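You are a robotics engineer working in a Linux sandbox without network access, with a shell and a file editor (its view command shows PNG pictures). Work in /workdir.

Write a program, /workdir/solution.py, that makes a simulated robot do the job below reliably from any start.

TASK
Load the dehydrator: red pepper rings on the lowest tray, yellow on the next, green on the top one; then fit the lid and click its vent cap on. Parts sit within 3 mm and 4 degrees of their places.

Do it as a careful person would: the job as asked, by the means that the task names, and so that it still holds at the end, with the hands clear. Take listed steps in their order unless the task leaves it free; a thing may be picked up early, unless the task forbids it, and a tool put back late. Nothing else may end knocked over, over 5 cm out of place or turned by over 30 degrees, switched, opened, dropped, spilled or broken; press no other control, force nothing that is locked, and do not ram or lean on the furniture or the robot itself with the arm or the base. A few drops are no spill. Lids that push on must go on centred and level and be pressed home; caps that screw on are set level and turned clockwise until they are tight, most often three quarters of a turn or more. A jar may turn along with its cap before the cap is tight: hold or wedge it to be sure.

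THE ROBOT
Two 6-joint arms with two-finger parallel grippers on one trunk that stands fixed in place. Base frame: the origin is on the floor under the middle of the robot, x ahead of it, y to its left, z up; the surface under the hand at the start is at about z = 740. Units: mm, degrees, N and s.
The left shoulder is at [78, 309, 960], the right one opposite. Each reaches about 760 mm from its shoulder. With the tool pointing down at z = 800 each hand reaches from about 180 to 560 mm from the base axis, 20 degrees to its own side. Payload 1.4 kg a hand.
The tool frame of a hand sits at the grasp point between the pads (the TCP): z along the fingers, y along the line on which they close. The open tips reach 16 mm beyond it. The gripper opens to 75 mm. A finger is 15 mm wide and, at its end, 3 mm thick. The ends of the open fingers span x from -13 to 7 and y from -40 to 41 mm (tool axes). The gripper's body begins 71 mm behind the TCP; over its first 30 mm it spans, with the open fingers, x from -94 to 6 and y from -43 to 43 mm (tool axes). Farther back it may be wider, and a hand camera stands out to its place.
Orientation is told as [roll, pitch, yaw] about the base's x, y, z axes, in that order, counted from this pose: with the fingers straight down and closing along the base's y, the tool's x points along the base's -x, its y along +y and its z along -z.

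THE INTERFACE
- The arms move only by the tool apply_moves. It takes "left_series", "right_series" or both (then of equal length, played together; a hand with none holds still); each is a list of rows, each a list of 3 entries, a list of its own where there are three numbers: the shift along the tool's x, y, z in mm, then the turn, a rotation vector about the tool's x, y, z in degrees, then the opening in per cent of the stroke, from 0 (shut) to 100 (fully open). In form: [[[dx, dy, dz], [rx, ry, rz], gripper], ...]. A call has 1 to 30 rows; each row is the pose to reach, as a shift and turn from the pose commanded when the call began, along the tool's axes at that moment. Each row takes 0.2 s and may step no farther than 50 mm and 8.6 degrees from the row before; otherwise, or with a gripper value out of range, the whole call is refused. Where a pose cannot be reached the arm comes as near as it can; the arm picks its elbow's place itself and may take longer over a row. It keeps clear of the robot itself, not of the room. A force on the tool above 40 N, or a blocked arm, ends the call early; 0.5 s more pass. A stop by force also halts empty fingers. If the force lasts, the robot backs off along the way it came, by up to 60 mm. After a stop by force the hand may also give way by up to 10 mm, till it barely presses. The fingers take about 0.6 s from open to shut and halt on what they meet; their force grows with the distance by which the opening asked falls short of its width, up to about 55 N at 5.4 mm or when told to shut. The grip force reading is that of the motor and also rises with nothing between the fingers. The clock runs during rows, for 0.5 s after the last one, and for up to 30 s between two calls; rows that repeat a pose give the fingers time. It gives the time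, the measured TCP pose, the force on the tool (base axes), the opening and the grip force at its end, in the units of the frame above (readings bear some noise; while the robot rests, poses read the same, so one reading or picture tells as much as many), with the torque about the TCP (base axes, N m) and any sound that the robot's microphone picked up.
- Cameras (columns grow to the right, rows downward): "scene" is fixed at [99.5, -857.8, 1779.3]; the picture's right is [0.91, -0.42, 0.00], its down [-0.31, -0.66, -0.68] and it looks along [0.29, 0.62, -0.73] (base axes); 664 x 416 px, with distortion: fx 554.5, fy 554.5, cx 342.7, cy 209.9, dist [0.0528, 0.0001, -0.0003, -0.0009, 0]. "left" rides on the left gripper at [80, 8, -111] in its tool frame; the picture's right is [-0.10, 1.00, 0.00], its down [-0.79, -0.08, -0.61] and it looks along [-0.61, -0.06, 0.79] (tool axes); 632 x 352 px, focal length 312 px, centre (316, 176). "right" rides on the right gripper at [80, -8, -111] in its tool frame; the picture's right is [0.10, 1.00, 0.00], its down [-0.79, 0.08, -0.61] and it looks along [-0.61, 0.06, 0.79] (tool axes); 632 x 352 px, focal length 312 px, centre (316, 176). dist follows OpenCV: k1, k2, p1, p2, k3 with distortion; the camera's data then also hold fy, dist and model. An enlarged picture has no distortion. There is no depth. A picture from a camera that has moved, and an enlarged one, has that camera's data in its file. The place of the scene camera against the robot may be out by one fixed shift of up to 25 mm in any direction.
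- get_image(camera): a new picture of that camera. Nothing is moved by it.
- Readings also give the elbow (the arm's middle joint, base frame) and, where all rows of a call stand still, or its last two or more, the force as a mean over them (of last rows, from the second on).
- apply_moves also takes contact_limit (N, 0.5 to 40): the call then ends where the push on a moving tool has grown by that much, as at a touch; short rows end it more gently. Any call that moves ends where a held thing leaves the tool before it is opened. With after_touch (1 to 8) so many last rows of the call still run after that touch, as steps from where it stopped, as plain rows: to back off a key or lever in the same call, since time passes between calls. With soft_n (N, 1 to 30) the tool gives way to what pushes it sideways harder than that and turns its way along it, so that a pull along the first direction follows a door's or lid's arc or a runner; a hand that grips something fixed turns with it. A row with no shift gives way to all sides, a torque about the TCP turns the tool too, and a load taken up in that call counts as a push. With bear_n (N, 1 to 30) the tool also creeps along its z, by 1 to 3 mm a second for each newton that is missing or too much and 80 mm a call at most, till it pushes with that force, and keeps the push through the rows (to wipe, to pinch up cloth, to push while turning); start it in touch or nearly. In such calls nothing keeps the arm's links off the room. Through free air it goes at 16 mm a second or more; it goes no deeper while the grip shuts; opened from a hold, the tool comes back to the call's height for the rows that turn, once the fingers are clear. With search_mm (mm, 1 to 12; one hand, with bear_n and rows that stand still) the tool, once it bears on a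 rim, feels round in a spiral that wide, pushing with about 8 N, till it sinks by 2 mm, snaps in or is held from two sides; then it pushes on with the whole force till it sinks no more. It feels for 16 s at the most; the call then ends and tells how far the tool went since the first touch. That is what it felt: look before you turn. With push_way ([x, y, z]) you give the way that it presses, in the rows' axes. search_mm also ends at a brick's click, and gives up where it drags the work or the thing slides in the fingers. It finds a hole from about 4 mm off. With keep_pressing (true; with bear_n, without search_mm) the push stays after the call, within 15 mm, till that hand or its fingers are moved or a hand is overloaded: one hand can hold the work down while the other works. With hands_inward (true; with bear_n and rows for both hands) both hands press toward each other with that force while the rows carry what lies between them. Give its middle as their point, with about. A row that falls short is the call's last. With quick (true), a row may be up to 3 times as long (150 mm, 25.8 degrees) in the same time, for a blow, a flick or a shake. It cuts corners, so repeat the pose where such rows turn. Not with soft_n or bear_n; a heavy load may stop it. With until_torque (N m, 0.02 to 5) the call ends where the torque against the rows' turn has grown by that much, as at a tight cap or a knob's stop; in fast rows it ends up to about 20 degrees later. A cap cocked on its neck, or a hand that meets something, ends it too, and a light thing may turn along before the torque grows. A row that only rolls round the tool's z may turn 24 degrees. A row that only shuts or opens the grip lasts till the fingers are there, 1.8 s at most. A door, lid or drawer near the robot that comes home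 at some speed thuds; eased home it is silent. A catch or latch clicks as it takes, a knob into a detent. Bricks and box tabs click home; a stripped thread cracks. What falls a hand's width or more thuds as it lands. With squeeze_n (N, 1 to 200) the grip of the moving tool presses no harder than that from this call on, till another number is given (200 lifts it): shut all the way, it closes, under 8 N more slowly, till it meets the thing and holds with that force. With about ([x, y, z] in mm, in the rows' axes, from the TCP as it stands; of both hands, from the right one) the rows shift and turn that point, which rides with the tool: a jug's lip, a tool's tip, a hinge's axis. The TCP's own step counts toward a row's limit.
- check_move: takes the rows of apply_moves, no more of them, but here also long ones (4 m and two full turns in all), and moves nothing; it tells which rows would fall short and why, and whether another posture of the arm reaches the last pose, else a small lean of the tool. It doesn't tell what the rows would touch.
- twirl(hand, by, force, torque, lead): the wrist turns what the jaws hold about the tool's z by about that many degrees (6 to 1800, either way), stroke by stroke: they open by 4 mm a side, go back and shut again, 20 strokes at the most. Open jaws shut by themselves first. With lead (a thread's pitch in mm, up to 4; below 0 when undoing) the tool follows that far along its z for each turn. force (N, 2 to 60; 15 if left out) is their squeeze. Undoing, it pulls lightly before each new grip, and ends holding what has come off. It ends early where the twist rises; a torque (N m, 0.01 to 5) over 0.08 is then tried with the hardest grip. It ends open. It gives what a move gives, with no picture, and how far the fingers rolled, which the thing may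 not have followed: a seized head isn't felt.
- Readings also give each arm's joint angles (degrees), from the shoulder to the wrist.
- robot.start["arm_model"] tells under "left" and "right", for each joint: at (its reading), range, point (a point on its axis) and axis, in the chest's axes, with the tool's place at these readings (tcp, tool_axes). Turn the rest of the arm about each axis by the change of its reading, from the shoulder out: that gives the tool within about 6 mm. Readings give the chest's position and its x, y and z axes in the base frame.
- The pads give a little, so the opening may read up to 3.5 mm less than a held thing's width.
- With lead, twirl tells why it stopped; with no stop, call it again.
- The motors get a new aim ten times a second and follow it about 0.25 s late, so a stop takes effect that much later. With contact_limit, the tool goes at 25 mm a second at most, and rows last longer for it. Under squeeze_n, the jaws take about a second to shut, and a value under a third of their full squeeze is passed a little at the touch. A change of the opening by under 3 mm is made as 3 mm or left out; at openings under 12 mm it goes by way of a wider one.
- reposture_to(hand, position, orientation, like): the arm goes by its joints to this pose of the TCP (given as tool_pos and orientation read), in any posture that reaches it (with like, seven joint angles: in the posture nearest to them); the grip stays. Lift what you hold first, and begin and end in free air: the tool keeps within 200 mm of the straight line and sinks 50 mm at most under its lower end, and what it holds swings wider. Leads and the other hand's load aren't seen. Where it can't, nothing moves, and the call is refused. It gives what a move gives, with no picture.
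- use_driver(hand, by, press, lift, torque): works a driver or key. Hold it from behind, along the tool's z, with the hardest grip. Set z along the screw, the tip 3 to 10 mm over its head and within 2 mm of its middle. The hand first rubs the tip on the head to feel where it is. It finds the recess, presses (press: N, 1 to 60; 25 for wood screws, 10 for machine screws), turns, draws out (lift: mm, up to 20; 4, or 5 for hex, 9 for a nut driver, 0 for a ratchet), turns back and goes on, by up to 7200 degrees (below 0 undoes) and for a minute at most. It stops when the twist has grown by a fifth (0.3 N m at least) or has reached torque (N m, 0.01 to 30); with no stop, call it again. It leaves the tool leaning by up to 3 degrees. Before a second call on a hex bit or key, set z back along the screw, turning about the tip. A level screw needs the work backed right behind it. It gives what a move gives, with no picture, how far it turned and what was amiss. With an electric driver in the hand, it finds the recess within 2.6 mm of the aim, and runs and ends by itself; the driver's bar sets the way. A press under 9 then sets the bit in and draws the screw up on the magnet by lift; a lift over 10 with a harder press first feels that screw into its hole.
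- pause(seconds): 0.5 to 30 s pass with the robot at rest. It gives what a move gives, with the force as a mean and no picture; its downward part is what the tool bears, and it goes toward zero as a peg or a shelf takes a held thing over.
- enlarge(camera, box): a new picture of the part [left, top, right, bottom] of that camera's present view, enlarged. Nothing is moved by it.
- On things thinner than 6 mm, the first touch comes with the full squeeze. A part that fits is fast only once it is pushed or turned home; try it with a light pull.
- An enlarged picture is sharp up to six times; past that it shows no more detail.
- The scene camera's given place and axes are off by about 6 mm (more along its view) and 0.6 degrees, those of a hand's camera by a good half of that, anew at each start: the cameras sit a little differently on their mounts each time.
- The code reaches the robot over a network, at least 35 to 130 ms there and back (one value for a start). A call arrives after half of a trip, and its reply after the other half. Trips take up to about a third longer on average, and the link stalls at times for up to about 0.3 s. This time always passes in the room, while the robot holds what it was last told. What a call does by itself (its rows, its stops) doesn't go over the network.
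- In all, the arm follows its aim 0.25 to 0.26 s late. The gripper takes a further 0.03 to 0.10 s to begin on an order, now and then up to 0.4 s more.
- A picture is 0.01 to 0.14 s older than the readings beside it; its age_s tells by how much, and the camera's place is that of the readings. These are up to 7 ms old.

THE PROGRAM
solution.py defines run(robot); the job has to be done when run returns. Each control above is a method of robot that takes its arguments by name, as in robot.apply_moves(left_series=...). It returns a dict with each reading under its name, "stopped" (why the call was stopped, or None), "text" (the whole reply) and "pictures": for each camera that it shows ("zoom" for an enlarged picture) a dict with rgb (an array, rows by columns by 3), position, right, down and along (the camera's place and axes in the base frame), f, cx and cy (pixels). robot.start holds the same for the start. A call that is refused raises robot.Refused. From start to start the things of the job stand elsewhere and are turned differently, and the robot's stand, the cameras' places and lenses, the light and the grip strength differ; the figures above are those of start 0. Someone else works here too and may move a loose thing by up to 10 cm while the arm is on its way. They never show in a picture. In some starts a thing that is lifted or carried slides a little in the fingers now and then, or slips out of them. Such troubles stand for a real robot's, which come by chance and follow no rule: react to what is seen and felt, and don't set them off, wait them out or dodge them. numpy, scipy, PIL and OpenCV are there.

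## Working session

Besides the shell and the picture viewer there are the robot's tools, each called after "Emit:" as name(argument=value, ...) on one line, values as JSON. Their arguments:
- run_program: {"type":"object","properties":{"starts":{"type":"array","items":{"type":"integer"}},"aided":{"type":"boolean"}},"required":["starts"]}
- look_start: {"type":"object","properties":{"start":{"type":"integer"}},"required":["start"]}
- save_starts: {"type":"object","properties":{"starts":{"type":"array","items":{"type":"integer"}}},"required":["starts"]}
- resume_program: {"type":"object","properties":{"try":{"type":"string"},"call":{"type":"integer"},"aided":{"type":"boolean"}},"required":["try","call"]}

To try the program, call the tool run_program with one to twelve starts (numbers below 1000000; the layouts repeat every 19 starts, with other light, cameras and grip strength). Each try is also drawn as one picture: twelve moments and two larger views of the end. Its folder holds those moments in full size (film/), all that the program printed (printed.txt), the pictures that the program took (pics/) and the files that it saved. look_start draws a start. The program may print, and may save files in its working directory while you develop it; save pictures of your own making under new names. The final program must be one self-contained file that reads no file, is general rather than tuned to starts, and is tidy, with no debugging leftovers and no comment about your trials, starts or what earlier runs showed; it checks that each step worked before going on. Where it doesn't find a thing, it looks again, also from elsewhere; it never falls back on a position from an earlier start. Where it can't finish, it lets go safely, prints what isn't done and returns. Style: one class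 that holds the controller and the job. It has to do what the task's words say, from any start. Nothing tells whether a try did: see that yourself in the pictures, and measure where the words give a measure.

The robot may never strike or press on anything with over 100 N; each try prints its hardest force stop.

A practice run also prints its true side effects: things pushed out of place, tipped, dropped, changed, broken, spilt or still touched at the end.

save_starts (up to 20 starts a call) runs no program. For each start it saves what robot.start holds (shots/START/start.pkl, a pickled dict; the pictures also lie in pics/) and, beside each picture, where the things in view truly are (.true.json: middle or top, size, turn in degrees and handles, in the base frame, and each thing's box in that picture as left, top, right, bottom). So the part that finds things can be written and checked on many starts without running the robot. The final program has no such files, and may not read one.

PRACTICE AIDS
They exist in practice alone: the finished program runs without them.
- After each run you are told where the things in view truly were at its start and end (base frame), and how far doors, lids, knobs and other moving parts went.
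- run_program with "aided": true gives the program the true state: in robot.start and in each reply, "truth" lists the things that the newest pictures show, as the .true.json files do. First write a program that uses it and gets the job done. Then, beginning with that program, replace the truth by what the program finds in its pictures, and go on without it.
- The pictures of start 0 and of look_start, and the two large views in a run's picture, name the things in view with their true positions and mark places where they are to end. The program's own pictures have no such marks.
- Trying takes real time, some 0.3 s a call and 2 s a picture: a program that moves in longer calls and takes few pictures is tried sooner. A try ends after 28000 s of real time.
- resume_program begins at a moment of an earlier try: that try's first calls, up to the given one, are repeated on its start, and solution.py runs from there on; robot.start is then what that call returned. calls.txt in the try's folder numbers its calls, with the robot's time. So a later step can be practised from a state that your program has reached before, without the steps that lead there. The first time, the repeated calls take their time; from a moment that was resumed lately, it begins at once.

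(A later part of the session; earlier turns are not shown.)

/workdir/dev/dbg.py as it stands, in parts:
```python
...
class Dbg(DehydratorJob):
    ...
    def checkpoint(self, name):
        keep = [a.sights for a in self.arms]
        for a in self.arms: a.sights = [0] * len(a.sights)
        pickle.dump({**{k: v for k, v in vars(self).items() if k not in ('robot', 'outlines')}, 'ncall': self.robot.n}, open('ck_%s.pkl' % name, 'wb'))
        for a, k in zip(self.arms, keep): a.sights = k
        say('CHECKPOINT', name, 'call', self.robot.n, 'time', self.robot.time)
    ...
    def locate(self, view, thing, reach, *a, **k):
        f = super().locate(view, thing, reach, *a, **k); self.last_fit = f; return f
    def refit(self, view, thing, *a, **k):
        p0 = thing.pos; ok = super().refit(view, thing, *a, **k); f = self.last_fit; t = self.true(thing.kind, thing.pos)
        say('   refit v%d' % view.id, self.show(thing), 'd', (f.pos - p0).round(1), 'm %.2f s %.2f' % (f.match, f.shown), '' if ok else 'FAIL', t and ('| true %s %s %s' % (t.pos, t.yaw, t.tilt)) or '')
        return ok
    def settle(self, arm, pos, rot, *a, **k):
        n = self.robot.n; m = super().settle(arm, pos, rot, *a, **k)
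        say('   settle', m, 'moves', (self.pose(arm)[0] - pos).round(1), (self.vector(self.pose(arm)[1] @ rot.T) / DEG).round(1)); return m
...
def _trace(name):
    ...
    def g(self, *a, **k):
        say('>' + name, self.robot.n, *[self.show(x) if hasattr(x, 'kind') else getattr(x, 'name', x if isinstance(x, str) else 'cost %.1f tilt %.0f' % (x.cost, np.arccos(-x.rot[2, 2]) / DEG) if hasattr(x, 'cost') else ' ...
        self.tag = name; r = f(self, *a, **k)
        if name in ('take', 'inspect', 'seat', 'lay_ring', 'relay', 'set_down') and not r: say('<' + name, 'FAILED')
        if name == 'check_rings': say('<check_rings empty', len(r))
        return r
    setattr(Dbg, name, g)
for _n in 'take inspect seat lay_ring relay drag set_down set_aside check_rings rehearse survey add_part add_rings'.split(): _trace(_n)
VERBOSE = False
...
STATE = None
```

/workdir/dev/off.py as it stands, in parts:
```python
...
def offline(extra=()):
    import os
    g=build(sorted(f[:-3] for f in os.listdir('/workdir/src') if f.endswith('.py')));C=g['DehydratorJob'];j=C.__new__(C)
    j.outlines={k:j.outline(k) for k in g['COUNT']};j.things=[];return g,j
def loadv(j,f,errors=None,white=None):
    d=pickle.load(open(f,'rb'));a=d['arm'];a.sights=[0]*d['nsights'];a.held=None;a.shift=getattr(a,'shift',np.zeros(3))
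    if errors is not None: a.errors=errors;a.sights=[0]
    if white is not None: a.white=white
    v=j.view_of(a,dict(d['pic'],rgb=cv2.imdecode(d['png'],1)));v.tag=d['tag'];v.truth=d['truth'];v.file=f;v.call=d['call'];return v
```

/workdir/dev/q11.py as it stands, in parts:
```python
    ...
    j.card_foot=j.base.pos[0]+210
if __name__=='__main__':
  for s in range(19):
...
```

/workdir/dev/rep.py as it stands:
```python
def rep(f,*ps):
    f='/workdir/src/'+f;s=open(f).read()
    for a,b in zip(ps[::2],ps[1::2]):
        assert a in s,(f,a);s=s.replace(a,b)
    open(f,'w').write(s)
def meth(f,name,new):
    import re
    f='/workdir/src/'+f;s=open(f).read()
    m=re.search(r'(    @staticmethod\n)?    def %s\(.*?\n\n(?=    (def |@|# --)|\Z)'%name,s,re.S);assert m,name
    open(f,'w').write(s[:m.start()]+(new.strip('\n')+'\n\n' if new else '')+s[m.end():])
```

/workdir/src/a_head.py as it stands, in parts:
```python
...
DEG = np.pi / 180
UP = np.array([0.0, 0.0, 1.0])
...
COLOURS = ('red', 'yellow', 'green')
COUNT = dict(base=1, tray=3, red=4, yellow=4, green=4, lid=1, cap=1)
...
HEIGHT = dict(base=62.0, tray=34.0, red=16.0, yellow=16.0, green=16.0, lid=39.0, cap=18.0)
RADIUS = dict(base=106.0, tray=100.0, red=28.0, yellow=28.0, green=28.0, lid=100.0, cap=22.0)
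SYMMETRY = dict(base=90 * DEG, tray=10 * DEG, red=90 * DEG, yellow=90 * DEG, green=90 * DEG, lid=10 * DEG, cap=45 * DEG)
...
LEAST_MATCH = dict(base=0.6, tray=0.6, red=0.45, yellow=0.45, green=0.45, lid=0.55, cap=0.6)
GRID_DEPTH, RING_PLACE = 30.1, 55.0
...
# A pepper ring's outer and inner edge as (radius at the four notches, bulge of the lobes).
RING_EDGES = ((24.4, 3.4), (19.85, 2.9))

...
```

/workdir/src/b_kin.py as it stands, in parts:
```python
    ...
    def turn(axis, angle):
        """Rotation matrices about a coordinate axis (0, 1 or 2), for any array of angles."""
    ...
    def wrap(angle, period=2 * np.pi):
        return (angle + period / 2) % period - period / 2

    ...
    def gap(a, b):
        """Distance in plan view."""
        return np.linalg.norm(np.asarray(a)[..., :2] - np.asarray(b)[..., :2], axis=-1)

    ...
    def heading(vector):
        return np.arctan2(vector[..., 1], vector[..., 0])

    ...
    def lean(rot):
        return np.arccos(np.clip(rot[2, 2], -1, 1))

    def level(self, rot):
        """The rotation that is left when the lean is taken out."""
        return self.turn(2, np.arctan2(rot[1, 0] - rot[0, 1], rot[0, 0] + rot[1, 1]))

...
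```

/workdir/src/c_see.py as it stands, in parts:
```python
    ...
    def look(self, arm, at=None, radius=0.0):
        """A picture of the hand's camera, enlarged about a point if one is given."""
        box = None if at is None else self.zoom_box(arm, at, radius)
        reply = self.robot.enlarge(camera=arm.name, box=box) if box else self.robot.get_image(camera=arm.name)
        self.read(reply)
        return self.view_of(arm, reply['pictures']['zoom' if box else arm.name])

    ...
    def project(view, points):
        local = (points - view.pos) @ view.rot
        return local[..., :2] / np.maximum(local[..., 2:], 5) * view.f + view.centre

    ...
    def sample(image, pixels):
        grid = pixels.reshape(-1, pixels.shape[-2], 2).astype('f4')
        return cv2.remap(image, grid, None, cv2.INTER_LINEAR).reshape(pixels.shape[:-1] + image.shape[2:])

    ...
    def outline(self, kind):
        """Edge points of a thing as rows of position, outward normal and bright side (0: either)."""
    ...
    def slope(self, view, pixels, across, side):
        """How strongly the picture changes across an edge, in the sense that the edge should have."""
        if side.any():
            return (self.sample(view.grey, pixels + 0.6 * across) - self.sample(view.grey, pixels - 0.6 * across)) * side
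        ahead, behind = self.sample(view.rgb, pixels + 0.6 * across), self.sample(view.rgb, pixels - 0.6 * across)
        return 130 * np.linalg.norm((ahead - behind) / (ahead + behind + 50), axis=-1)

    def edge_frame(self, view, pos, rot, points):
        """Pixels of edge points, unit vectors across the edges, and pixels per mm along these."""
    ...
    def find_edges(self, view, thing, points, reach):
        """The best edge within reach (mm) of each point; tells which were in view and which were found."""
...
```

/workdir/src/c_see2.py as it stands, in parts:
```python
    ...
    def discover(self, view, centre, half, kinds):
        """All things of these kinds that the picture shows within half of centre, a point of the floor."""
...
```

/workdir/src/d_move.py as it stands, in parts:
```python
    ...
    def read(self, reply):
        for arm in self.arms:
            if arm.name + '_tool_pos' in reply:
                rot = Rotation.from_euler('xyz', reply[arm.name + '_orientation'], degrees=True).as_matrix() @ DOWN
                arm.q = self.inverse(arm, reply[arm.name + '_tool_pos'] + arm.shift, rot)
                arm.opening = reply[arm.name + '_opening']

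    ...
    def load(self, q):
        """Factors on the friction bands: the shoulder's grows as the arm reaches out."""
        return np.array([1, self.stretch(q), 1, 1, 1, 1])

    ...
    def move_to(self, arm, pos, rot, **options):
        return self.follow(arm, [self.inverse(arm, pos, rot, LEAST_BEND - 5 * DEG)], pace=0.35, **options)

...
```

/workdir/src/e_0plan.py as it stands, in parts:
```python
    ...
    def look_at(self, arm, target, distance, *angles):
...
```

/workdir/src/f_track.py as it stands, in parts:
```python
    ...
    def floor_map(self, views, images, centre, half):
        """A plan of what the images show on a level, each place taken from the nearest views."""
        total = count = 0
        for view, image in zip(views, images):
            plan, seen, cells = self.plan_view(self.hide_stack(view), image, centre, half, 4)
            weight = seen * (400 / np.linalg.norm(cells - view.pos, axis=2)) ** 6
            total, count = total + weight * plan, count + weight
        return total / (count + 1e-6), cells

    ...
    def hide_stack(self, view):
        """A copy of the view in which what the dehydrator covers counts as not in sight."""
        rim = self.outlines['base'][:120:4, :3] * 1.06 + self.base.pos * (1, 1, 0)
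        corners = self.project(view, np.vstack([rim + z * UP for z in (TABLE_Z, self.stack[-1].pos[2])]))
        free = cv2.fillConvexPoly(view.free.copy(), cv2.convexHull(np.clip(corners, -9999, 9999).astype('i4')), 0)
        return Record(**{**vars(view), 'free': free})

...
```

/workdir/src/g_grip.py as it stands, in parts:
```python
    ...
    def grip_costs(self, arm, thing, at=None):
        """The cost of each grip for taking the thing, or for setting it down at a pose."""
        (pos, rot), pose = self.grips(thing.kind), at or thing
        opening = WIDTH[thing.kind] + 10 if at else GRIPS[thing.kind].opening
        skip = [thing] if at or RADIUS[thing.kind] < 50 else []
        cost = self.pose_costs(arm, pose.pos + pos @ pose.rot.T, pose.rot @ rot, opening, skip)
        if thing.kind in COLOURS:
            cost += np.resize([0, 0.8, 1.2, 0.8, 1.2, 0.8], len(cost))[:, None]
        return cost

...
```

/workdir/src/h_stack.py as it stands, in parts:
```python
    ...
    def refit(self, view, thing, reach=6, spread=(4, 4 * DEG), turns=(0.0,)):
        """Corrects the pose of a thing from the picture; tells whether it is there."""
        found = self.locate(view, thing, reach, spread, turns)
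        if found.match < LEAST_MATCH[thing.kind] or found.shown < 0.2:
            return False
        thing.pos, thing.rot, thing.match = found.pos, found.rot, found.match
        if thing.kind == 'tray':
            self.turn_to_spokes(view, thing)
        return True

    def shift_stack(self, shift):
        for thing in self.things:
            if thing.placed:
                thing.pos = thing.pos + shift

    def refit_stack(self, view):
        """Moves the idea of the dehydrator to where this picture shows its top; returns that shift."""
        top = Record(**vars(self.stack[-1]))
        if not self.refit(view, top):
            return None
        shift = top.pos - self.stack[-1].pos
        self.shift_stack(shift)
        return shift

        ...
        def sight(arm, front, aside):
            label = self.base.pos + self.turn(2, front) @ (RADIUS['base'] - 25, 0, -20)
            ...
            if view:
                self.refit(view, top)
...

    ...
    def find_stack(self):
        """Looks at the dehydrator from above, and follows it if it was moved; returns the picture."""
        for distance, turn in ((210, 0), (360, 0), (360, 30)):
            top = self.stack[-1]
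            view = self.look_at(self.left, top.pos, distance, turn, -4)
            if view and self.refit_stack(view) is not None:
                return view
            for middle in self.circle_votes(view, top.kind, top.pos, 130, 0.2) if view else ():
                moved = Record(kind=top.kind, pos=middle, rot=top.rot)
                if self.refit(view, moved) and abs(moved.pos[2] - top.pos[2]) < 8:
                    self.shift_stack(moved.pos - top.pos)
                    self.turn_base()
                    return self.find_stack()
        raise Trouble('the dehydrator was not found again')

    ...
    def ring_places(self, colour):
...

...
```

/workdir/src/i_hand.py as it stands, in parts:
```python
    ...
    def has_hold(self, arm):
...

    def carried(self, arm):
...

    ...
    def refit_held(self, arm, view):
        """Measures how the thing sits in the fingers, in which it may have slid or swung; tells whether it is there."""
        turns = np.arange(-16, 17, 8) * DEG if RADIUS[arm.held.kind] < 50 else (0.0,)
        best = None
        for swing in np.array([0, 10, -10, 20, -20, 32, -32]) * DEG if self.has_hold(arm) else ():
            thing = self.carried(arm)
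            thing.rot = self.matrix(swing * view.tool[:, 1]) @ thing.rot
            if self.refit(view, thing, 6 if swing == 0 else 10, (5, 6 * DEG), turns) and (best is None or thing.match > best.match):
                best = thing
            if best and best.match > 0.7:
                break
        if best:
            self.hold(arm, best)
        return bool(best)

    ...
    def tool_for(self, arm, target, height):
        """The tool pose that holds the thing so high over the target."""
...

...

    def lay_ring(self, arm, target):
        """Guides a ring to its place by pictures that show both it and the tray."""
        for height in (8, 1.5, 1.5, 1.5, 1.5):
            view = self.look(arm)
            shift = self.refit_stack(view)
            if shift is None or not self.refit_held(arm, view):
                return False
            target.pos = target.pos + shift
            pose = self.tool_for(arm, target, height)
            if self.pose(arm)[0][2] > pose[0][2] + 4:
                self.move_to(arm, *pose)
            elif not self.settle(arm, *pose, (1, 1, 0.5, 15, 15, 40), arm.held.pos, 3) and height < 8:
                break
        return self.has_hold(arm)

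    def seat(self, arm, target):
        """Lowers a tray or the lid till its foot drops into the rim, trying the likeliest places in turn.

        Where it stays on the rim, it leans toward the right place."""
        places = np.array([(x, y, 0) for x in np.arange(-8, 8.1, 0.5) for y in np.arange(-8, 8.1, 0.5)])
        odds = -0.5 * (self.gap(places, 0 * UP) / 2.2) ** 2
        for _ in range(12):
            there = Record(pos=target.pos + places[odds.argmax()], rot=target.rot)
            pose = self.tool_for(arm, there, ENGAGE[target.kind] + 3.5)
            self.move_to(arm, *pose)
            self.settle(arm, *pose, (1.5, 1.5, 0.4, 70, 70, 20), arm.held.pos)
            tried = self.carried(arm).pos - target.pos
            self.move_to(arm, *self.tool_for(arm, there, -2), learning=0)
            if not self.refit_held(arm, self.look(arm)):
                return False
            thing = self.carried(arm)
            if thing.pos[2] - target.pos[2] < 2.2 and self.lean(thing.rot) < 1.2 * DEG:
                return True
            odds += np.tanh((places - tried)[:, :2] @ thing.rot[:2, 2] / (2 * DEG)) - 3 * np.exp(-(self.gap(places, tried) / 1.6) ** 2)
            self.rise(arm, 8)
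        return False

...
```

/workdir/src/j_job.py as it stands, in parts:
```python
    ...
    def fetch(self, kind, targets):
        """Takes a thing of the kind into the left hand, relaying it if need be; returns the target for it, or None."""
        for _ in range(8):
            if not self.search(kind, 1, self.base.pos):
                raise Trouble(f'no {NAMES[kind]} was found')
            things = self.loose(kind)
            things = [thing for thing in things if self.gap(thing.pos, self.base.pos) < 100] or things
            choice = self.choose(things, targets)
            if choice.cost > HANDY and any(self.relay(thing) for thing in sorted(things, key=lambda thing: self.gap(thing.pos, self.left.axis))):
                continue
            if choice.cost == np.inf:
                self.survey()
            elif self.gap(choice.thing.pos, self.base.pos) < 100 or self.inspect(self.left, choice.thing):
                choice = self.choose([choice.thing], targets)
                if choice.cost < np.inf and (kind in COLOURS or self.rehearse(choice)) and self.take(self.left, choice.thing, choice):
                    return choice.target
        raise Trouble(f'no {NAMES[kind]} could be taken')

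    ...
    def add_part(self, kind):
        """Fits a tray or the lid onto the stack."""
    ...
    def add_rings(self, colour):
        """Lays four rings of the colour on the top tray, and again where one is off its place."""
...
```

View /workdir/dev/m1.png

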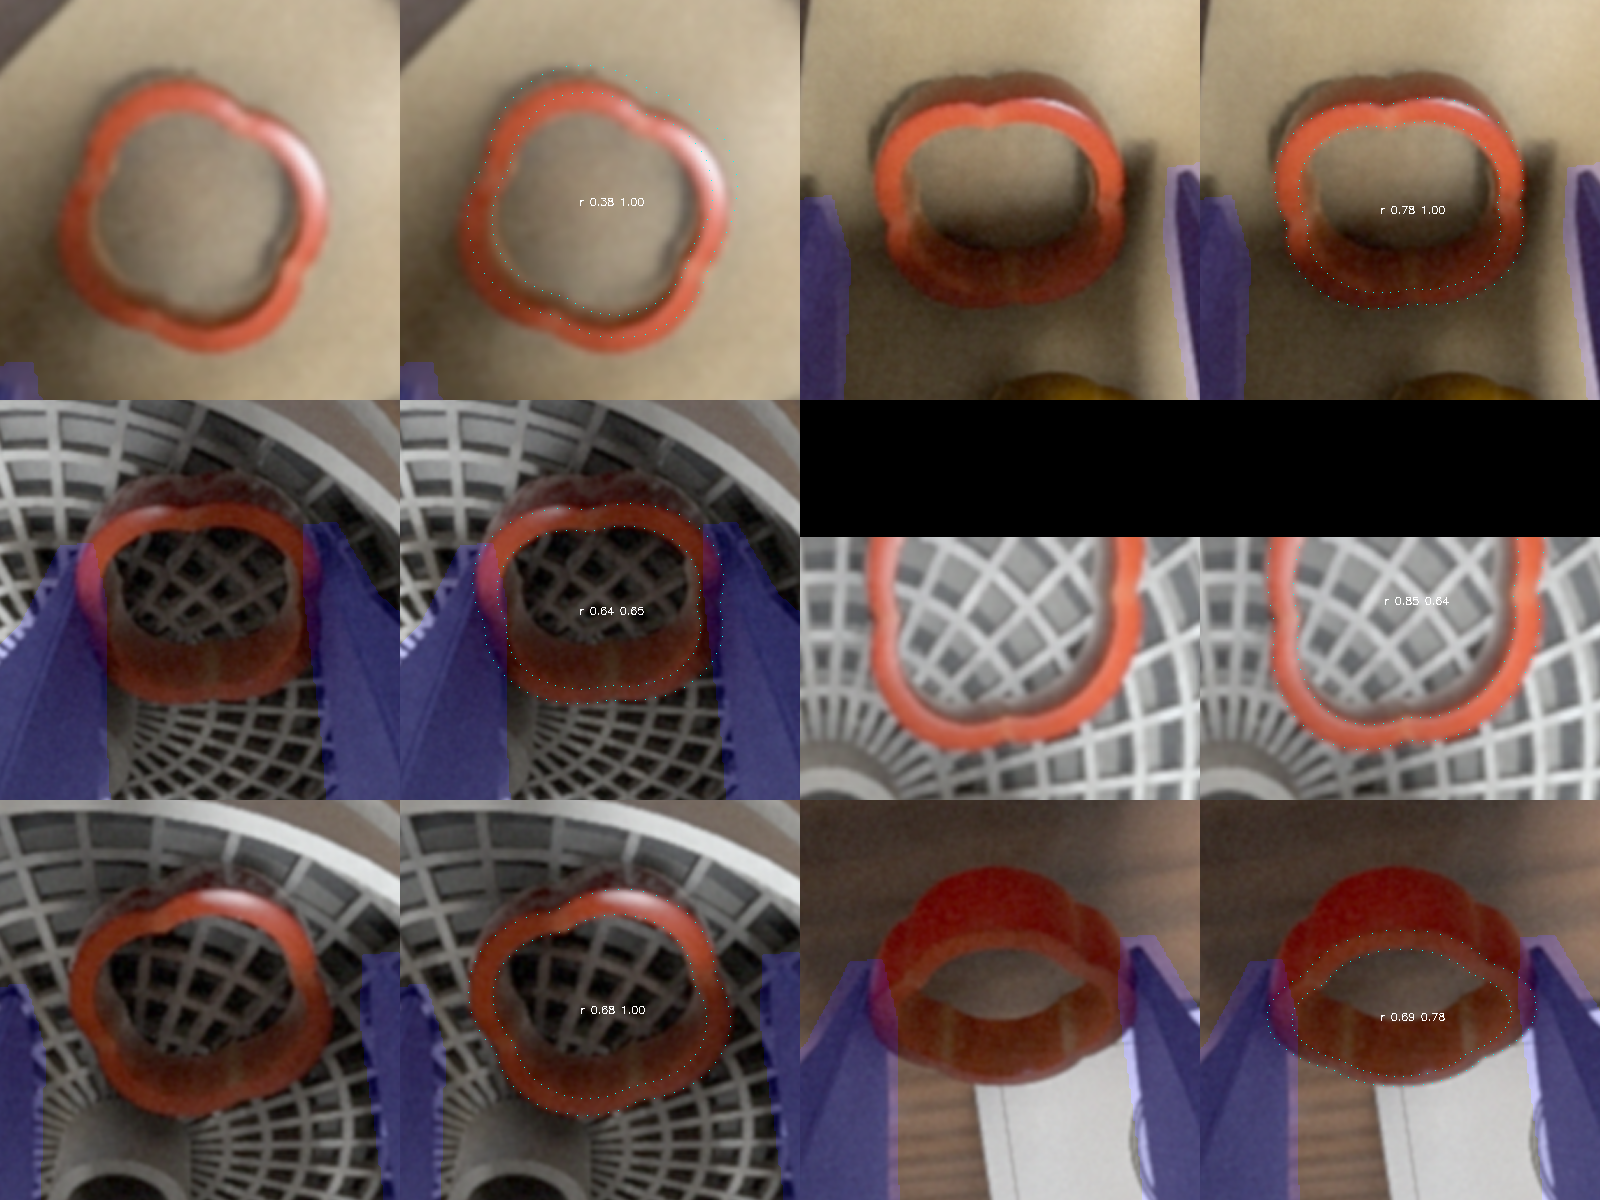

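```bash
cd /workdir/dev; cat > q21.py <<'EOF'
from off import *
g,j=offline();globals().update(g)
def kind_of(t):
    n=t['name'];return ([k for k in COUNT if k in n.split()[-1] or (k in COLOURS and n.startswith(k))]+[''])[0]
def dataset(runs):
    D=[]
    for run in runs:
      for f in sorted(glob.glob('/workdir/runs/%s*/v*.pkl'%run)):
        d=pickle.load(open(f,'rb'))
        if d['tag'] not in('lay_ring','take','check_rings') or len(d['stack'])<2 or not d['truth']: continue
        v=loadv(j,f);top=d['stack'][-1]
        if j.gap(v.tcp,top.pos)>110 and d['tag']!='check_rings': continue
        tr=j.locate(v,top,5,(4,4*DEG))
        T=[t for t in d['truth'] if kind_of(t)=='tray' and j.gap(t['centre'],top.pos)<30]
        if tr.match<.5 or not T: continue
        T=max(T,key=lambda t:t['centre'][2]);off=tr.pos-np.array(T['centre'])-16.7*UP
        for t in d['truth']:
            k=kind_of(t)
            if k in COLOURS and t['centre'][2]>T['centre'][2]-10 and j.gap(t['centre'],T['centre'])<90 and t['tilt']<3:
                rel=np.array(t['centre'])+8*UP-np.array(T['centre'])-16.7*UP
                r=Record(kind=k,pos=tr.pos+rel,rot=j.turn(2,t['yaw']*DEG+.5*DEG))
                held=getattr(d['arm'],'held',None)
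                mode='check' if d['tag']=='check_rings' else ('held' if held else 'take') if j.gap(r.pos,v.tcp)<20 else None
                if mode: D.append((mode,v,r,t,tr))
    return D
def report(D,spread=(4,4*DEG)):
    E={}
    for mode,v,r,t,tr in D:
        f=j.locate(v,Record(kind=r.kind,pos=r.pos,rot=r.rot),4,spread);d=f.pos-r.pos;h=j.heading(r.pos-v.pos);d=d@j.turn(2,h)
        E.setdefault((mode,r.kind),[]).append([*d,j.heading((r.rot.T@f.rot)[:,0])/DEG,j.lean(f.rot)/DEG,f.match])
    for m,e in sorted(E.items()): print(m,len(e),'mean',np.mean(e,0),'sd',np.std(e,0))
if __name__=='__main__':
    D=dataset(sys.argv[1:]);print({tuple(t['size']) for _,_,_,t,_ in D})
    report(D)
    print('tight');report(D,(.01,.01*DEG))
    # edge residuals at the true pose, by edge and by facing
    R=[]
    for mode,v,r,t,tr in D:
        f=j.locate(v,r,3,(.01,.01*DEG));P=j.outlines[r.kind];found,ac,seen,good=j.find_edges(v,f,P,1.2);px,_,sc=j.edge_frame(v,f.pos,f.rot,P)
        res=((found-px)*ac).sum(1)/sc;e=(v.pos-f.pos)@f.rot;face=P[:,3:5]@e[:2]/np.linalg.norm(e[:2]);ang=np.arctan2(P[:,1],P[:,0])/DEG%90
        if mode!='check': R+=[(i//72,face[i],min(ang[i],90-ang[i]),res[i]) for i in np.flatnonzero(good)]
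    R=np.array(R)
    for e in(0,1):
        print('edge',e,'facing',[round(np.median(R[(R[:,0]==e)&(R[:,1]>a)&(R[:,1]<=a+.5),3]),2) for a in(-1,-.5,0,.5)],'angle',[round(np.median(R[(R[:,0]==e)&(abs(R[:,2]-a)<1),3]),2) for a in np.arange(2.5,45,5)])
EOF
python3 q21.py 018 2>&1 | sed 's/np.float64//g'
```

```text
{(51.0, 52.0, 16.0)}
('check', 'red') 27 mean [ 0.1   0.3  -0.61 -0.06  2.71  0.73] sd [0.82 0.98 1.32 1.   1.23 0.12]
('held', 'red') 80 mean [ 1.15 -0.49 -1.7  -0.33  1.14  0.63] sd [0.83 1.01 1.02 1.19 0.67 0.1 ]
('take', 'red') 26 mean [ 0.3  -0.21 -0.75 -0.94  1.01  0.6 ] sd [0.97 1.04 0.57 1.3  0.58 0.13]
tight
('check', 'red') 27 mean [-0.34  0.28 -0.    0.38  0.    0.67] sd [0.58 0.93 0.   1.12 0.   0.12]
('held', 'red') 80 mean [ 0.31 -0.5  -0.   -0.85  0.    0.49] sd [0.63 0.94 0.   1.84 0.   0.1 ]
('take', 'red') 26 mean [-0.04 -0.15 -0.   -0.84  0.    0.55] sd [0.94 1.06 0.   1.29 0.   0.11]
edge 0 facing [(-0.19), (-0.09), (0.03), (-0.04)] angle [(-0.16), (-0.04), (-0.0), (0.02), (0.01), (-0.06), (-0.13), (-0.18), (-0.17)]
edge 1 facing [(-0.3), (-0.22), (-0.29), (-0.27)] angle [(-0.37), (-0.21), (-0.23), (-0.25), (-0.23), (-0.29), (-0.28), (-0.28), (-0.34)]
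```

```bash
cd /workdir/dev; cat > q22.py <<'EOF'
exec(open('q21.py').read().split("if __name__")[0].replace("pos=tr.pos+rel","pos=tr.pos+j.turn(2,.5*DEG)@rel"))
D=dataset(['018'])
for edges in(((24.4,3.4),(19.85,2.9)),((24.33,3.3),(19.58,2.9)),((24.2,3.3),(19.5,2.9))):
    g['RING_EDGES']=edges;j.outlines={k:j.outline(k) for k in COUNT};print(edges);report(D)
g['RING_EDGES']=((24.33,3.3),(19.58,2.9));j.outlines={k:j.outline(k) for k in COUNT}
R=[[] for _ in range(144)]
for mode,v,r,t,tr in D:
    f=j.locate(v,r,3,(3,3*DEG));P=j.outlines[r.kind];found,ac,seen,good=j.find_edges(v,f,P,1.5);px,_,sc=j.edge_frame(v,f.pos,f.rot,P)
    res=((found-px)*ac).sum(1)/sc
    for i in np.flatnonzero(good): R[i].append(res[i])
R=np.array([np.median(r) for r in R]).reshape(2,4,18)
np.set_printoptions(precision=1);print(R)
print([(t['yaw']) for m,v,r,t,tr in D][::6])
EOF
python3 q22.py 2>&1 | sed 's/np.float64//g'
```

```text
((24.4, 3.4), (19.85, 2.9))
('check', 'red') 27 mean [ 0.11  0.34 -0.59  0.04  2.58  0.72] sd [0.57 1.25 1.42 0.85 1.31 0.13]
('held', 'red') 80 mean [ 0.97 -0.15 -1.84 -0.53  1.06  0.63] sd [0.87 0.93 1.15 1.37 0.62 0.09]
('take', 'red') 26 mean [ 0.48 -0.26 -0.8  -0.91  1.12  0.6 ] sd [0.49 0.84 0.71 0.88 0.81 0.11]
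((24.33, 3.3), (19.58, 2.9))
('check', 'red') 27 mean [-0.24  0.2   0.71  0.13  2.3   0.74] sd [0.62 0.98 1.41 1.08 1.22 0.12]
('held', 'red') 80 mean [ 0.49 -0.06 -0.85 -0.51  1.2   0.64] sd [0.82 0.61 0.93 1.3  0.65 0.1 ]
('take', 'red') 26 mean [-0.18 -0.3   0.17 -1.01  1.14  0.62] sd [0.85 0.8  0.75 0.91 0.92 0.12]
((24.2, 3.3), (19.5, 2.9))
('check', 'red') 27 mean [-0.05  0.14  1.07  0.15  2.3   0.75] sd [1.05 0.91 1.7  0.88 1.28 0.1 ]
('held', 'red') 80 mean [ 0.24 -0.05 -0.45 -0.46  1.26  0.64] sd [0.79 0.6  0.89 1.3  0.69 0.1 ]
('take', 'red') 26 mean [-0.29 -0.18  0.65 -1.    1.27  0.64] sd [0.52 0.95 0.82 1.21 1.05 0.1 ]
[[[-0.1  0.1  0.1  0.   0.2  0.2  0.1 -0.1 -0.  -0.  -0.1 -0.1 -0.1  0.   0.1  0.   0.  -0.1]
  [-0.   0.2  0.2  0.3  0.3  0.3  0.2  0.2  0.2  0.1  0.1  0.2  0.   0.   0.1 -0.1 -0.3 -0.2]
  [ 0.2  0.2  0.2  0.1  0.  -0.  -0.1  0.  -0.   0.1  0.1  0.1  0.2  0.3  0.2  0.2  0.3  0. ]
  [-0.1 -0.1 -0.   0.  -0.2 -0.  -0.1 -0.1 -0.   0.1 -0.  -0.   0.   0.2  0.3  0.2  0.2  0. ]]

 [[-0.1  0.   0.1 -0.  -0.  -0.1 -0.1 -0.2 -0.2 -0.2 -0.1 -0.2 -0.2 -0.1 -0.1 -0.1 -0.1 -0.1]
  [-0.1  0.1  0.1  0.1  0.1  0.1  0.1  0.   0.  -0.  -0.1 -0.1 -0.1 -0.1 -0.1 -0.1 -0.1 -0.4]
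  [-0.2 -0.  -0.1 -0.  -0.  -0.   0.1  0.1  0.1  0.1  0.1  0.1  0.2  0.2  0.1  0.1  0.  -0. ]
  [-0.2 -0.  -0.1 -0.1 -0.1 -0.1 -0.2 -0.2 -0.2 -0.2 -0.1 -0.  -0.   0.1  0.1  0.1  0.1 -0.1]]]
[85.0, 85.0, 85.0, 85.0, 83.0, 85.0, 86.0, 86.0, 86.0, 175.0, 175.0, 86.0, 176.0, 174.0, 86.0, 87.0, 87.0, 177.0, 85.0, 86.0, 85.0, 86.0, 86.0]
```

```bash
cd /workdir/dev; cat > q23.py <<'EOF'
exec(open('q21.py').read().split("if __name__")[0].replace("pos=tr.pos+rel","pos=tr.pos+j.turn(2,.5*DEG)@rel"))
D=dataset(['018']);old=j.slope
g['RING_EDGES']=((24.3,3.3),(19.55,2.9));j.outlines={k:j.outline(k) for k in COUNT}
for w,c in((0,50),(.7,50),(.9,50),(1,50),(.9,200)):
    def slope(view,pixels,across,side):
        if side.any(): return old(view,pixels,across,side)
        a,b=j.sample(view.rgb,pixels+.6*across),j.sample(view.rgb,pixels-.6*across);d=a-b
        return (200+c)*np.linalg.norm(d-w*d.mean(-1,keepdims=True),axis=-1)/((a+b).mean(-1)+c)
    j.slope=slope;print(w,c);report(D)
EOF
python3 q23.py 2>&1 | sed 's/np.float64//g'
```

```text
0 50
('check', 'red') 27 mean [-0.04  0.14  0.95  0.01  2.66  0.79] sd [0.9  1.05 1.11 1.59 1.54 0.14]
('held', 'red') 80 mean [ 0.37 -0.08 -0.8  -0.52  1.28  0.66] sd [0.76 0.57 0.98 1.21 0.85 0.11]
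('take', 'red') 26 mean [-0.15 -0.42  0.17 -1.17  1.05  0.65] sd [0.45 1.07 0.66 0.94 0.66 0.15]
0.7 50
('check', 'red') 27 mean [-0.07  0.12  0.47 -0.14  3.27  0.81] sd [0.94 0.89 1.17 0.72 1.69 0.17]
('held', 'red') 80 mean [ 0.4  -0.14 -0.96 -0.77  1.31  0.64] sd [0.94 0.5  1.72 1.48 0.89 0.11]
('take', 'red') 26 mean [-0.09 -0.09  0.01 -1.22  1.13  0.63] sd [0.39 0.28 0.78 0.81 0.78 0.15]
0.9 50
('check', 'red') 27 mean [-0.03  0.14 -0.03 -0.14  2.87  0.75] sd [1.   0.9  1.01 0.67 1.55 0.17]
('held', 'red') 80 mean [ 0.54 -0.09 -1.05 -0.47  1.49  0.58] sd [1.03 0.47 1.9  1.24 0.89 0.1 ]
('take', 'red') 26 mean [-0.01 -0.08 -0.33 -1.32  0.95  0.6 ] sd [0.41 0.32 0.68 1.14 0.63 0.15]
1 50
('check', 'red') 27 mean [-0.02  0.13 -0.04 -0.04  2.69  0.74] sd [0.98 0.86 1.07 0.81 1.33 0.18]
('held', 'red') 80 mean [ 0.58 -0.11 -1.2  -0.47  1.54  0.56] sd [1.02 0.46 1.98 1.29 0.92 0.09]
('take', 'red') 26 mean [ 0.03 -0.08 -0.42 -1.22  0.97  0.59] sd [0.42 0.35 0.62 1.21 0.58 0.15]
0.9 200
('check', 'red') 27 mean [ 0.1   0.07  0.44 -0.27  3.2   0.82] sd [1.49 0.86 1.09 0.89 1.59 0.18]
('held', 'red') 80 mean [ 0.57 -0.13 -1.14 -0.67  1.53  0.63] sd [0.99 0.48 1.91 1.41 0.95 0.11]
('take', 'red') 26 mean [-0.07 -0.09 -0.16 -1.25  0.91  0.65] sd [0.4  0.31 0.73 0.97 0.73 0.17]
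```

```bash
cd /workdir/dev; cat > p1.py <<'EOF'
from rep import *
rep('a_head.py',"((24.4, 3.4), (19.85, 2.9))","((24.3, 3.3), (19.55, 2.9))")
rep('c_see.py',"        return 130 * np.linalg.norm((ahead - behind) / (ahead + behind + 50), axis=-1)\n",
"""        change = ahead - behind
        return 180 * np.linalg.norm(change - 0.65 * change.mean(-1, keepdims=True), axis=-1) / ((ahead + behind).mean(-1) + 50)
""")
meth('f_track.py','hide_stack','''
    def hiding(self, view, things):
        """A copy of the view in which what these things cover counts as not in sight."""
        free, circle = view.free.copy(), self.turn(2, np.arange(0, 360, 12) * DEG)[:, :, 0]
        for thing in things:
            edges = np.vstack([(RADIUS[thing.kind] + 1) * circle - depth * UP for depth in (0, HEIGHT[thing.kind])])
            corners = np.clip(self.project(view, thing.pos + edges @ thing.rot.T), -9999, 9999)
            cv2.fillConvexPoly(free, cv2.convexHull(corners.astype('i4')), 0)
        return Record(**{**vars(view), 'free': free})
''')
rep('f_track.py',"self.hide_stack(view)","self.hiding(view, self.stack)")
rep('h_stack.py',"found.match < LEAST_MATCH[thing.kind] or found.shown < 0.2","found.match < 0.85 * LEAST_MATCH[thing.kind] or found.shown < 0.15")
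rep('h_stack.py',"""        if not self.refit(view, top):
            return None
""","""        covers = [thing for thing in self.things if thing.kind in COLOURS and self.is_on_top(thing)]
        if not self.refit(self.hiding(view, covers + [self.carried(view.arm)] if view.arm.held else covers), top):
            return None
""")
rep('h_stack.py',"    def shift_stack(self, shift):\n        for thing in self.things:\n            if thing.placed:\n                thing.pos = thing.pos + shift\n",
"""    def is_on_top(self, thing):
        top = self.stack[-1]
        return thing is not top and self.gap(thing.pos, top.pos) < 100 and thing.pos[2] > top.pos[2] - 22

    def shift_stack(self, shift):
        for thing in [thing for thing in self.things if thing.placed or self.is_on_top(thing)]:
            thing.pos = thing.pos + shift
""")
rep('h_stack.py',"((210, 0), (360, 0), (360, 30))","((250, 0), (360, 0), (360, 30))","view = self.look_at(self.left, top.pos, distance, turn, -4)","view = self.look_at(self.left, top.pos - (12, 0, 10), distance, turn, -4)")
meth('h_stack.py','check_rings','''
    def in_place(self, ring, place):
        """Measures a ring of the top tray in an enlarged picture, and tells whether it lies well enough."""
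        ring.pos, ring.rot = np.r_[ring.pos[:2], place.pos[2]], self.level(ring.rot)
        seen = self.refit(self.look(self.left, ring.pos, 34), ring, 3, (0.02, 0.02 * DEG), np.arange(-6, 7, 3) * DEG)
        turn = self.wrap(self.heading((place.rot.T @ ring.rot)[:, 0]), SYMMETRY[ring.kind])
        return seen and max(self.gap(ring.pos, place.pos) / 1.9, abs(turn) / (2.3 * DEG)) < (1.25 if ring.placed else 1)

    def check_rings(self, colour):
        """Looks which rings lie on the top tray, and returns the places that still lack theirs."""
        view = self.find_stack()
        known = [thing for thing in self.things if thing.kind in COLOURS and self.is_on_top(thing)]
        rings = [ring for ring in known if self.refit(view, ring, 4, (0.2, 0.5 * DEG), np.arange(-8, 9, 4) * DEG) and ring.match > 0.55]
        for ring in self.discover(view, self.stack[-1].pos - GRID_DEPTH * UP, 90, COLOURS):
            if self.is_on_top(ring) and all(self.gap(ring.pos, other.pos) > 20 for other in rings):
                rings.append(Record(**vars(ring), placed=False, range=0.0))
        self.things = [thing for thing in self.things if not any(thing is ring for ring in known)] + rings
        places = self.ring_places(colour)
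        for ring in rings:
            place = min(places, key=lambda place: self.gap(place.pos, ring.pos))
            ring.placed = ring.kind == colour and self.gap(ring.pos, place.pos) < 6 and self.in_place(ring, place)
        return [place for place in places if not any(ring.placed and self.gap(ring.pos, place.pos) < 5 for ring in rings)]
''')
rep('i_hand.py',"if best and best.match > 0.7:","if best and best.match > 0.52:")
meth('i_hand.py','lay_ring','''
    def lay_ring(self, arm, target):
        """Guides a ring to just over its place by pictures of it and of the tray; tells whether it got there."""
        for height in (12, 3, 3, 3, 3):
            shift = self.refit_stack(self.look(arm))
            if shift is None or not self.has_hold(arm) or not self.refit_held(arm, self.look(arm, self.carried(arm).pos, 34)):
                return False
            target.pos = target.pos + shift
            pose = self.tool_for(arm, target, height)
            if self.pose(arm)[0][2] > pose[0][2] + 5:
                self.move_to(arm, *pose)
            elif not self.settle(arm, *pose, (1, 1, 0.5, 8, 8, 55), arm.held.pos, 3) and height < 12:
                break
        return self.has_hold(arm)
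''')
rep('i_hand.py',"odds = -0.5 * (self.gap(places, 0 * UP) / 2.2) ** 2","odds = -0.5 * (self.gap(places, (arm.axis - target.pos) / 700) / 2.2) ** 2")
rep('g_grip.py',"[0, 0.8, 1.2, 0.8, 1.2, 0.8]","[0, 1.2, 1.6, 1.2, 1.6, 1.2]")
rep('j_job.py',"[thing for thing in things if self.gap(thing.pos, self.base.pos) < 100] or things","list(filter(self.is_on_top, things)) or things","elif self.gap(choice.thing.pos, self.base.pos) < 100 or","elif self.is_on_top(choice.thing) or")
s=open('dbg.py').read()
s=s.replace("for _n in 'take","for _n in 'in_place take").replace("'relay', 'set_down') and not r","'relay', 'set_down', 'in_place') and not r")
open('dbg.py','w').write(s)
EOF
python3 p1.py; cat > x8.py <<'EOF'
class X(Dbg):
    def main(s):
        s.add_rings('red');s.checkpoint('red')
        for c in COLOURS[1:]:
            s.add_part('tray');s.checkpoint('tray'+c)
            s.add_rings(c);s.checkpoint(c)
def run(robot): X(robot,STATE).main()
EOF
cd ..; ./mk.sh x8 runs/018_start4/ck_tray1.pkl
```

```text
builtcall 107
```

Emit:
resume_program(try="018_start4", call=107, aided=true)

```text
start 4: the program ran to its end; ended at 1211 s after 691 calls; force stops 0; side effects: none; picture: runs/019_start4/film.png
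truly, at the start (base frame, mm): dehydrator base middle [454.0, 262.0, 771.0], turned -95.0 degrees; drying tray middle [275.0, 519.0, 757.0], turned 5.0 degrees; red pepper ring middle [355.0, -89.0, 758.0], turned -171.0 degrees; red pepper ring middle [230.0, -15.0, 758.0], turned 24.0 degrees; red pepper ring middle [561.0, 88.0, 748.0], turned -54.0 degrees; red pepper ring middle [228.0, 71.0, 758.0], turned 54.0 degrees; drying tray middle [396.0, 772.0, 757.0], turned 94.0 degrees; yellow pepper ring middle [316.0, 71.0, 758.0], turned 83.0 degrees; yellow pepper ring middle [272.0, -189.0, 758.0], turned -46.0 degrees; yellow pepper ring middle [273.0, -94.0, 758.0], turned 81.0 degrees; yellow pepper ring middle [428.0, -129.0, 758.0], turned -77.0 degrees; drying tray middle [499.0, 500.0, 757.0], turned -1.0 degrees; green pepper ring middle [442.0, -19.0, 758.0], turned -151.0 degrees; green pepper ring middle [322.0, -290.0, 748.0], turned -13.0 degrees; green pepper ring middle [402.0, 73.0, 758.0], turned 79.0 degrees; green pepper ring middle [318.0, -12.0, 758.0], turned 66.0 degrees
truly, at the end (base frame, mm): dehydrator base middle [454.0, 262.0, 771.0], turned -95.0 degrees; drying tray middle [453.0, 263.0, 812.0], turned -54.0 degrees; red pepper ring middle [488.0, 222.0, 807.0], turned -4.0 degrees; red pepper ring middle [417.0, 304.0, 807.0], turned 86.0 degrees; red pepper ring middle [495.0, 298.0, 807.0], turned -4.0 degrees; red pepper ring middle [411.0, 227.0, 807.0], turned 86.0 degrees; drying tray middle [450.0, 263.0, 866.0], turned 37.0 degrees; yellow pepper ring middle [414.0, 304.0, 834.0], turned 85.0 degrees; yellow pepper ring middle [486.0, 222.0, 834.0], turned -4.0 degrees; yellow pepper ring middle [408.0, 227.0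, 834.0], turned 175.0 degrees; yellow pepper ring middle [492.0, 298.0, 834.0], turned -4.0 degrees; drying tray middle [451.0, 263.0, 839.0], turned -24.0 degrees; green pepper ring middle [484.0, 223.0, 861.0], turned 175.0 degrees; green pepper ring middle [491.0, 300.0, 861.0], turned 85.0 degrees; green pepper ring middle [413.0, 304.0, 861.0], turned 87.0 degrees; green pepper ring middle [409.0, 226.0, 861.0], turned 86.0 degrees
```

```bash
cd /workdir; grep -E '^[<>C]|!!|FAIL' runs/019_start4/log.txt | grep -v '>in_place\|>inspect\|>check' | cut -c1-110 | head -90; tail -3 runs/019_start4/printed.txt
```

```text
>add_rings 107 red
<check_rings empty 4
>take 111 left red [232.3 -17.5 766.4] yaw 24.1 lean 0.8 cost 2.6 tilt 0
>lay_ring 120 left red [423.6 305.6 813.9] yaw 85.5 lean 0.0
<in_place FAILED
<check_rings empty 4
>take 136 left red [421.8 305.4 814.5] yaw 86.0 lean 0.0 cost 7.2 tilt 5
>lay_ring 145 left red [423.8 305.5 814.5] yaw 85.5 lean 0.0
<check_rings empty 3
>take 163 left red [232.   69.9 765.1] yaw -36.1 lean 11.4 cost 3.1 tilt 5
>lay_ring 172 left red [417.7 228.5 814. ] yaw -4.5 lean 0.0
<check_rings empty 2
>take 188 left red [360.7 -90.5 766.2] yaw 8.6 lean 2.0 cost 5.3 tilt 0
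>lay_ring 198 left red [501.3 298.6 814.7] yaw -94.5 lean 0.0
   refit v47 red [501.1 296.4 854.4] yaw -94.3 lean 9.5 d [-0.2 -5.3  2.3] m 0.29 s 0.71 FAIL | true [495. 295
<in_place FAILED
<check_rings empty 2
>take 226 left red [502.7 303.4 814.3] yaw -96.3 lean 0.0 cost 8.2 tilt 10
>lay_ring 235 left red [494.  221.3 814.3] yaw 175.5 lean 0.0
   refit v64 red [492.  224.4 849.9] yaw 176.4 lean 10.7 d [ 5.5 -4.1 -0.1] m 0.34 s 0.83 FAIL | true [485. 23
   refit v64 red [492.  224.4 849.9] yaw 176.5 lean 20.7 d [-8.2  5.3 -0.6] m 0.34 s 0.76 FAIL | true [485. 23
   refit v64 red [492.  224.4 849.9] yaw 175.9 lean 19.3 d [-1.4  3.3  3.8] m 0.34 s 0.69 FAIL | true [485. 23
   refit v64 red [492.  224.4 849.9] yaw 175.7 lean 31.2 d [ 6.2 -5.3  1.4] m 0.28 s 0.56 FAIL | true [485. 23
<check_rings empty 1
>take 255 left red [566.4  88.6 756.8] yaw 35.9 lean 0.4 cost 7.3 tilt 20
>lay_ring 265 left red [499.9 297.4 814.3] yaw 85.5 lean 0.0
<check_rings empty 0
CHECKPOINT red call 284 time 430.3
>add_part 284 tray
>rehearse 288 cost 0.4 tilt 10
>take 293 left tray [506.3 502.2 775. ] yaw 0.0 lean 0.6 cost 0.4 tilt 10
>seat 303 left tray [461.4 263.9 855.6] yaw -24.5 lean 0.0
CHECKPOINT trayyellow call 311 time 478.8
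>add_rings 311 yellow
<check_rings empty 4
>take 315 left yellow [320.6  68.6 765.8] yaw -7.2 lean 1.5 cost 3.0 tilt 0
>lay_ring 324 left yellow [423.6 306.7 841.7] yaw -4.5 lean 0.0
<check_rings empty 3
>take 342 left yellow [276.4 -95.7 767.9] yaw -9.2 lean 2.7 cost 3.0 tilt 5
>lay_ring 352 left yellow [418.3 228.4 841.1] yaw 85.5 lean 0.0
<check_rings empty 2
>take 377 left yellow [ 276.7 -191.1  770.2] yaw -46.0 lean 1.5 cost 5.4 tilt 20
>lay_ring 388 left yellow [495.3 220.5 841.2] yaw -4.5 lean 0.0
<check_rings empty 1
>take 405 left yellow [ 432.2 -128.8  769.3] yaw 12.9 lean 0.6 cost 6.0 tilt 25
>lay_ring 414 left yellow [501.6 298.9 841.7] yaw 85.5 lean 0.0
<in_place FAILED
<check_rings empty 1
>take 434 left yellow [499.7 299.3 842. ] yaw 85.9 lean 0.0 cost 3.8 tilt 5
>lay_ring 443 left yellow [501.8 300.4 842. ] yaw 85.5 lean 0.0
<check_rings empty 0
CHECKPOINT yellow call 462 time 691.5
>add_part 462 tray
>rehearse 466 cost 3.0 tilt 30
>take 471 left tray [403.  776.1 779.3] yaw 0.0 lean 1.0 cost 3.0 tilt 30
>seat 482 left tray [462.2 263.5 882.8] yaw -54.5 lean 0.0
CHECKPOINT traygreen call 489 time 744.6
>add_rings 489 green
<check_rings empty 4
>take 493 left green [407.8  73.3 766.3] yaw -10.5 lean 1.8 cost 2.9 tilt 0
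>lay_ring 502 left green [422.8 305.8 868.7] yaw -4.5 lean 0.0
<check_rings empty 3
>take 517 left green [322.7 -14.2 766.5] yaw -24.0 lean 1.1 cost 2.9 tilt 0
>lay_ring 527 left green [416.7 228.1 868.2] yaw -4.5 lean 0.0
<in_place FAILED
<check_rings empty 3
>take 541 left green [414.7 226.3 868.6] yaw -4.7 lean 0.0 cost 3.8 tilt 0
>lay_ring 551 left green [416.5 227.1 868.6] yaw -4.5 lean 0.0
<check_rings empty 2
>take 573 left green [446.2 -20.  765.1] yaw 28.7 lean 1.8 cost 3.9 tilt 10
>lay_ring 582 left green [494.1 221.6 868.4] yaw -4.5 lean 0.0
<check_rings empty 1
>take 597 left green [476.3 183.7 872.4] yaw 0.3 lean 18.8 cost 5.7 tilt 20
   refit v247 green [476.3 183.7 872.4] yaw 0.3 lean 18.8 d [1.5 5.5 1.2] m 0.38 s 1.00 FAIL | true [487. 223.
<take FAILED
>take 600 left green [476.3 183.7 872.4] yaw 0.3 lean 18.8 cost 5.7 tilt 20
   refit v249 green [476.4 190.1 871.5] yaw -3.8 lean 18.6 d [0.1 0.4 0.1] m 0.37 s 1.00 FAIL | true [487. 223
<take FAILED
>take 605 left green [476.4 190.1 871.5] yaw -3.8 lean 18.6 cost 7.2 tilt 20
   refit v250 green [476.4 190.1 871.5] yaw -3.8 lean 18.6 d [0.8 2.5 0.4] m 0.36 s 1.00 FAIL | true [487. 223
<take FAILED
>take 608 left green [476.4 190.1 871.5] yaw -3.8 lean 18.6 cost 7.2 tilt 20
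  !! STOPPED 616 apply_moves stopped in row 5 (left hand): the held thing left the tool; the commanded pose is
    mv 617 l dq [  0.    0.5 -10.    9.5   0.    0. ] err [ 0.    0.14  0.25 -0.08 -0.14  0.  ] xyz [-0.8 -0.2
>set_aside 618 left
<take FAILED
>relay 621 green [ 329.9 -298.1  756.5] yaw -12.3 lean 0.9
>take 624 right green [ 326.3 -292.2  753.3] yaw -12.2 lean 1.0 cost 1.7 tilt 5
>set_down 632 right green [365.   0. 766.] yaw -44.5 lean 0.0
>take 641 left green [367.8  -3.7 765.8] yaw -44.8 lean 1.4 cost 3.8 tilt 5
```

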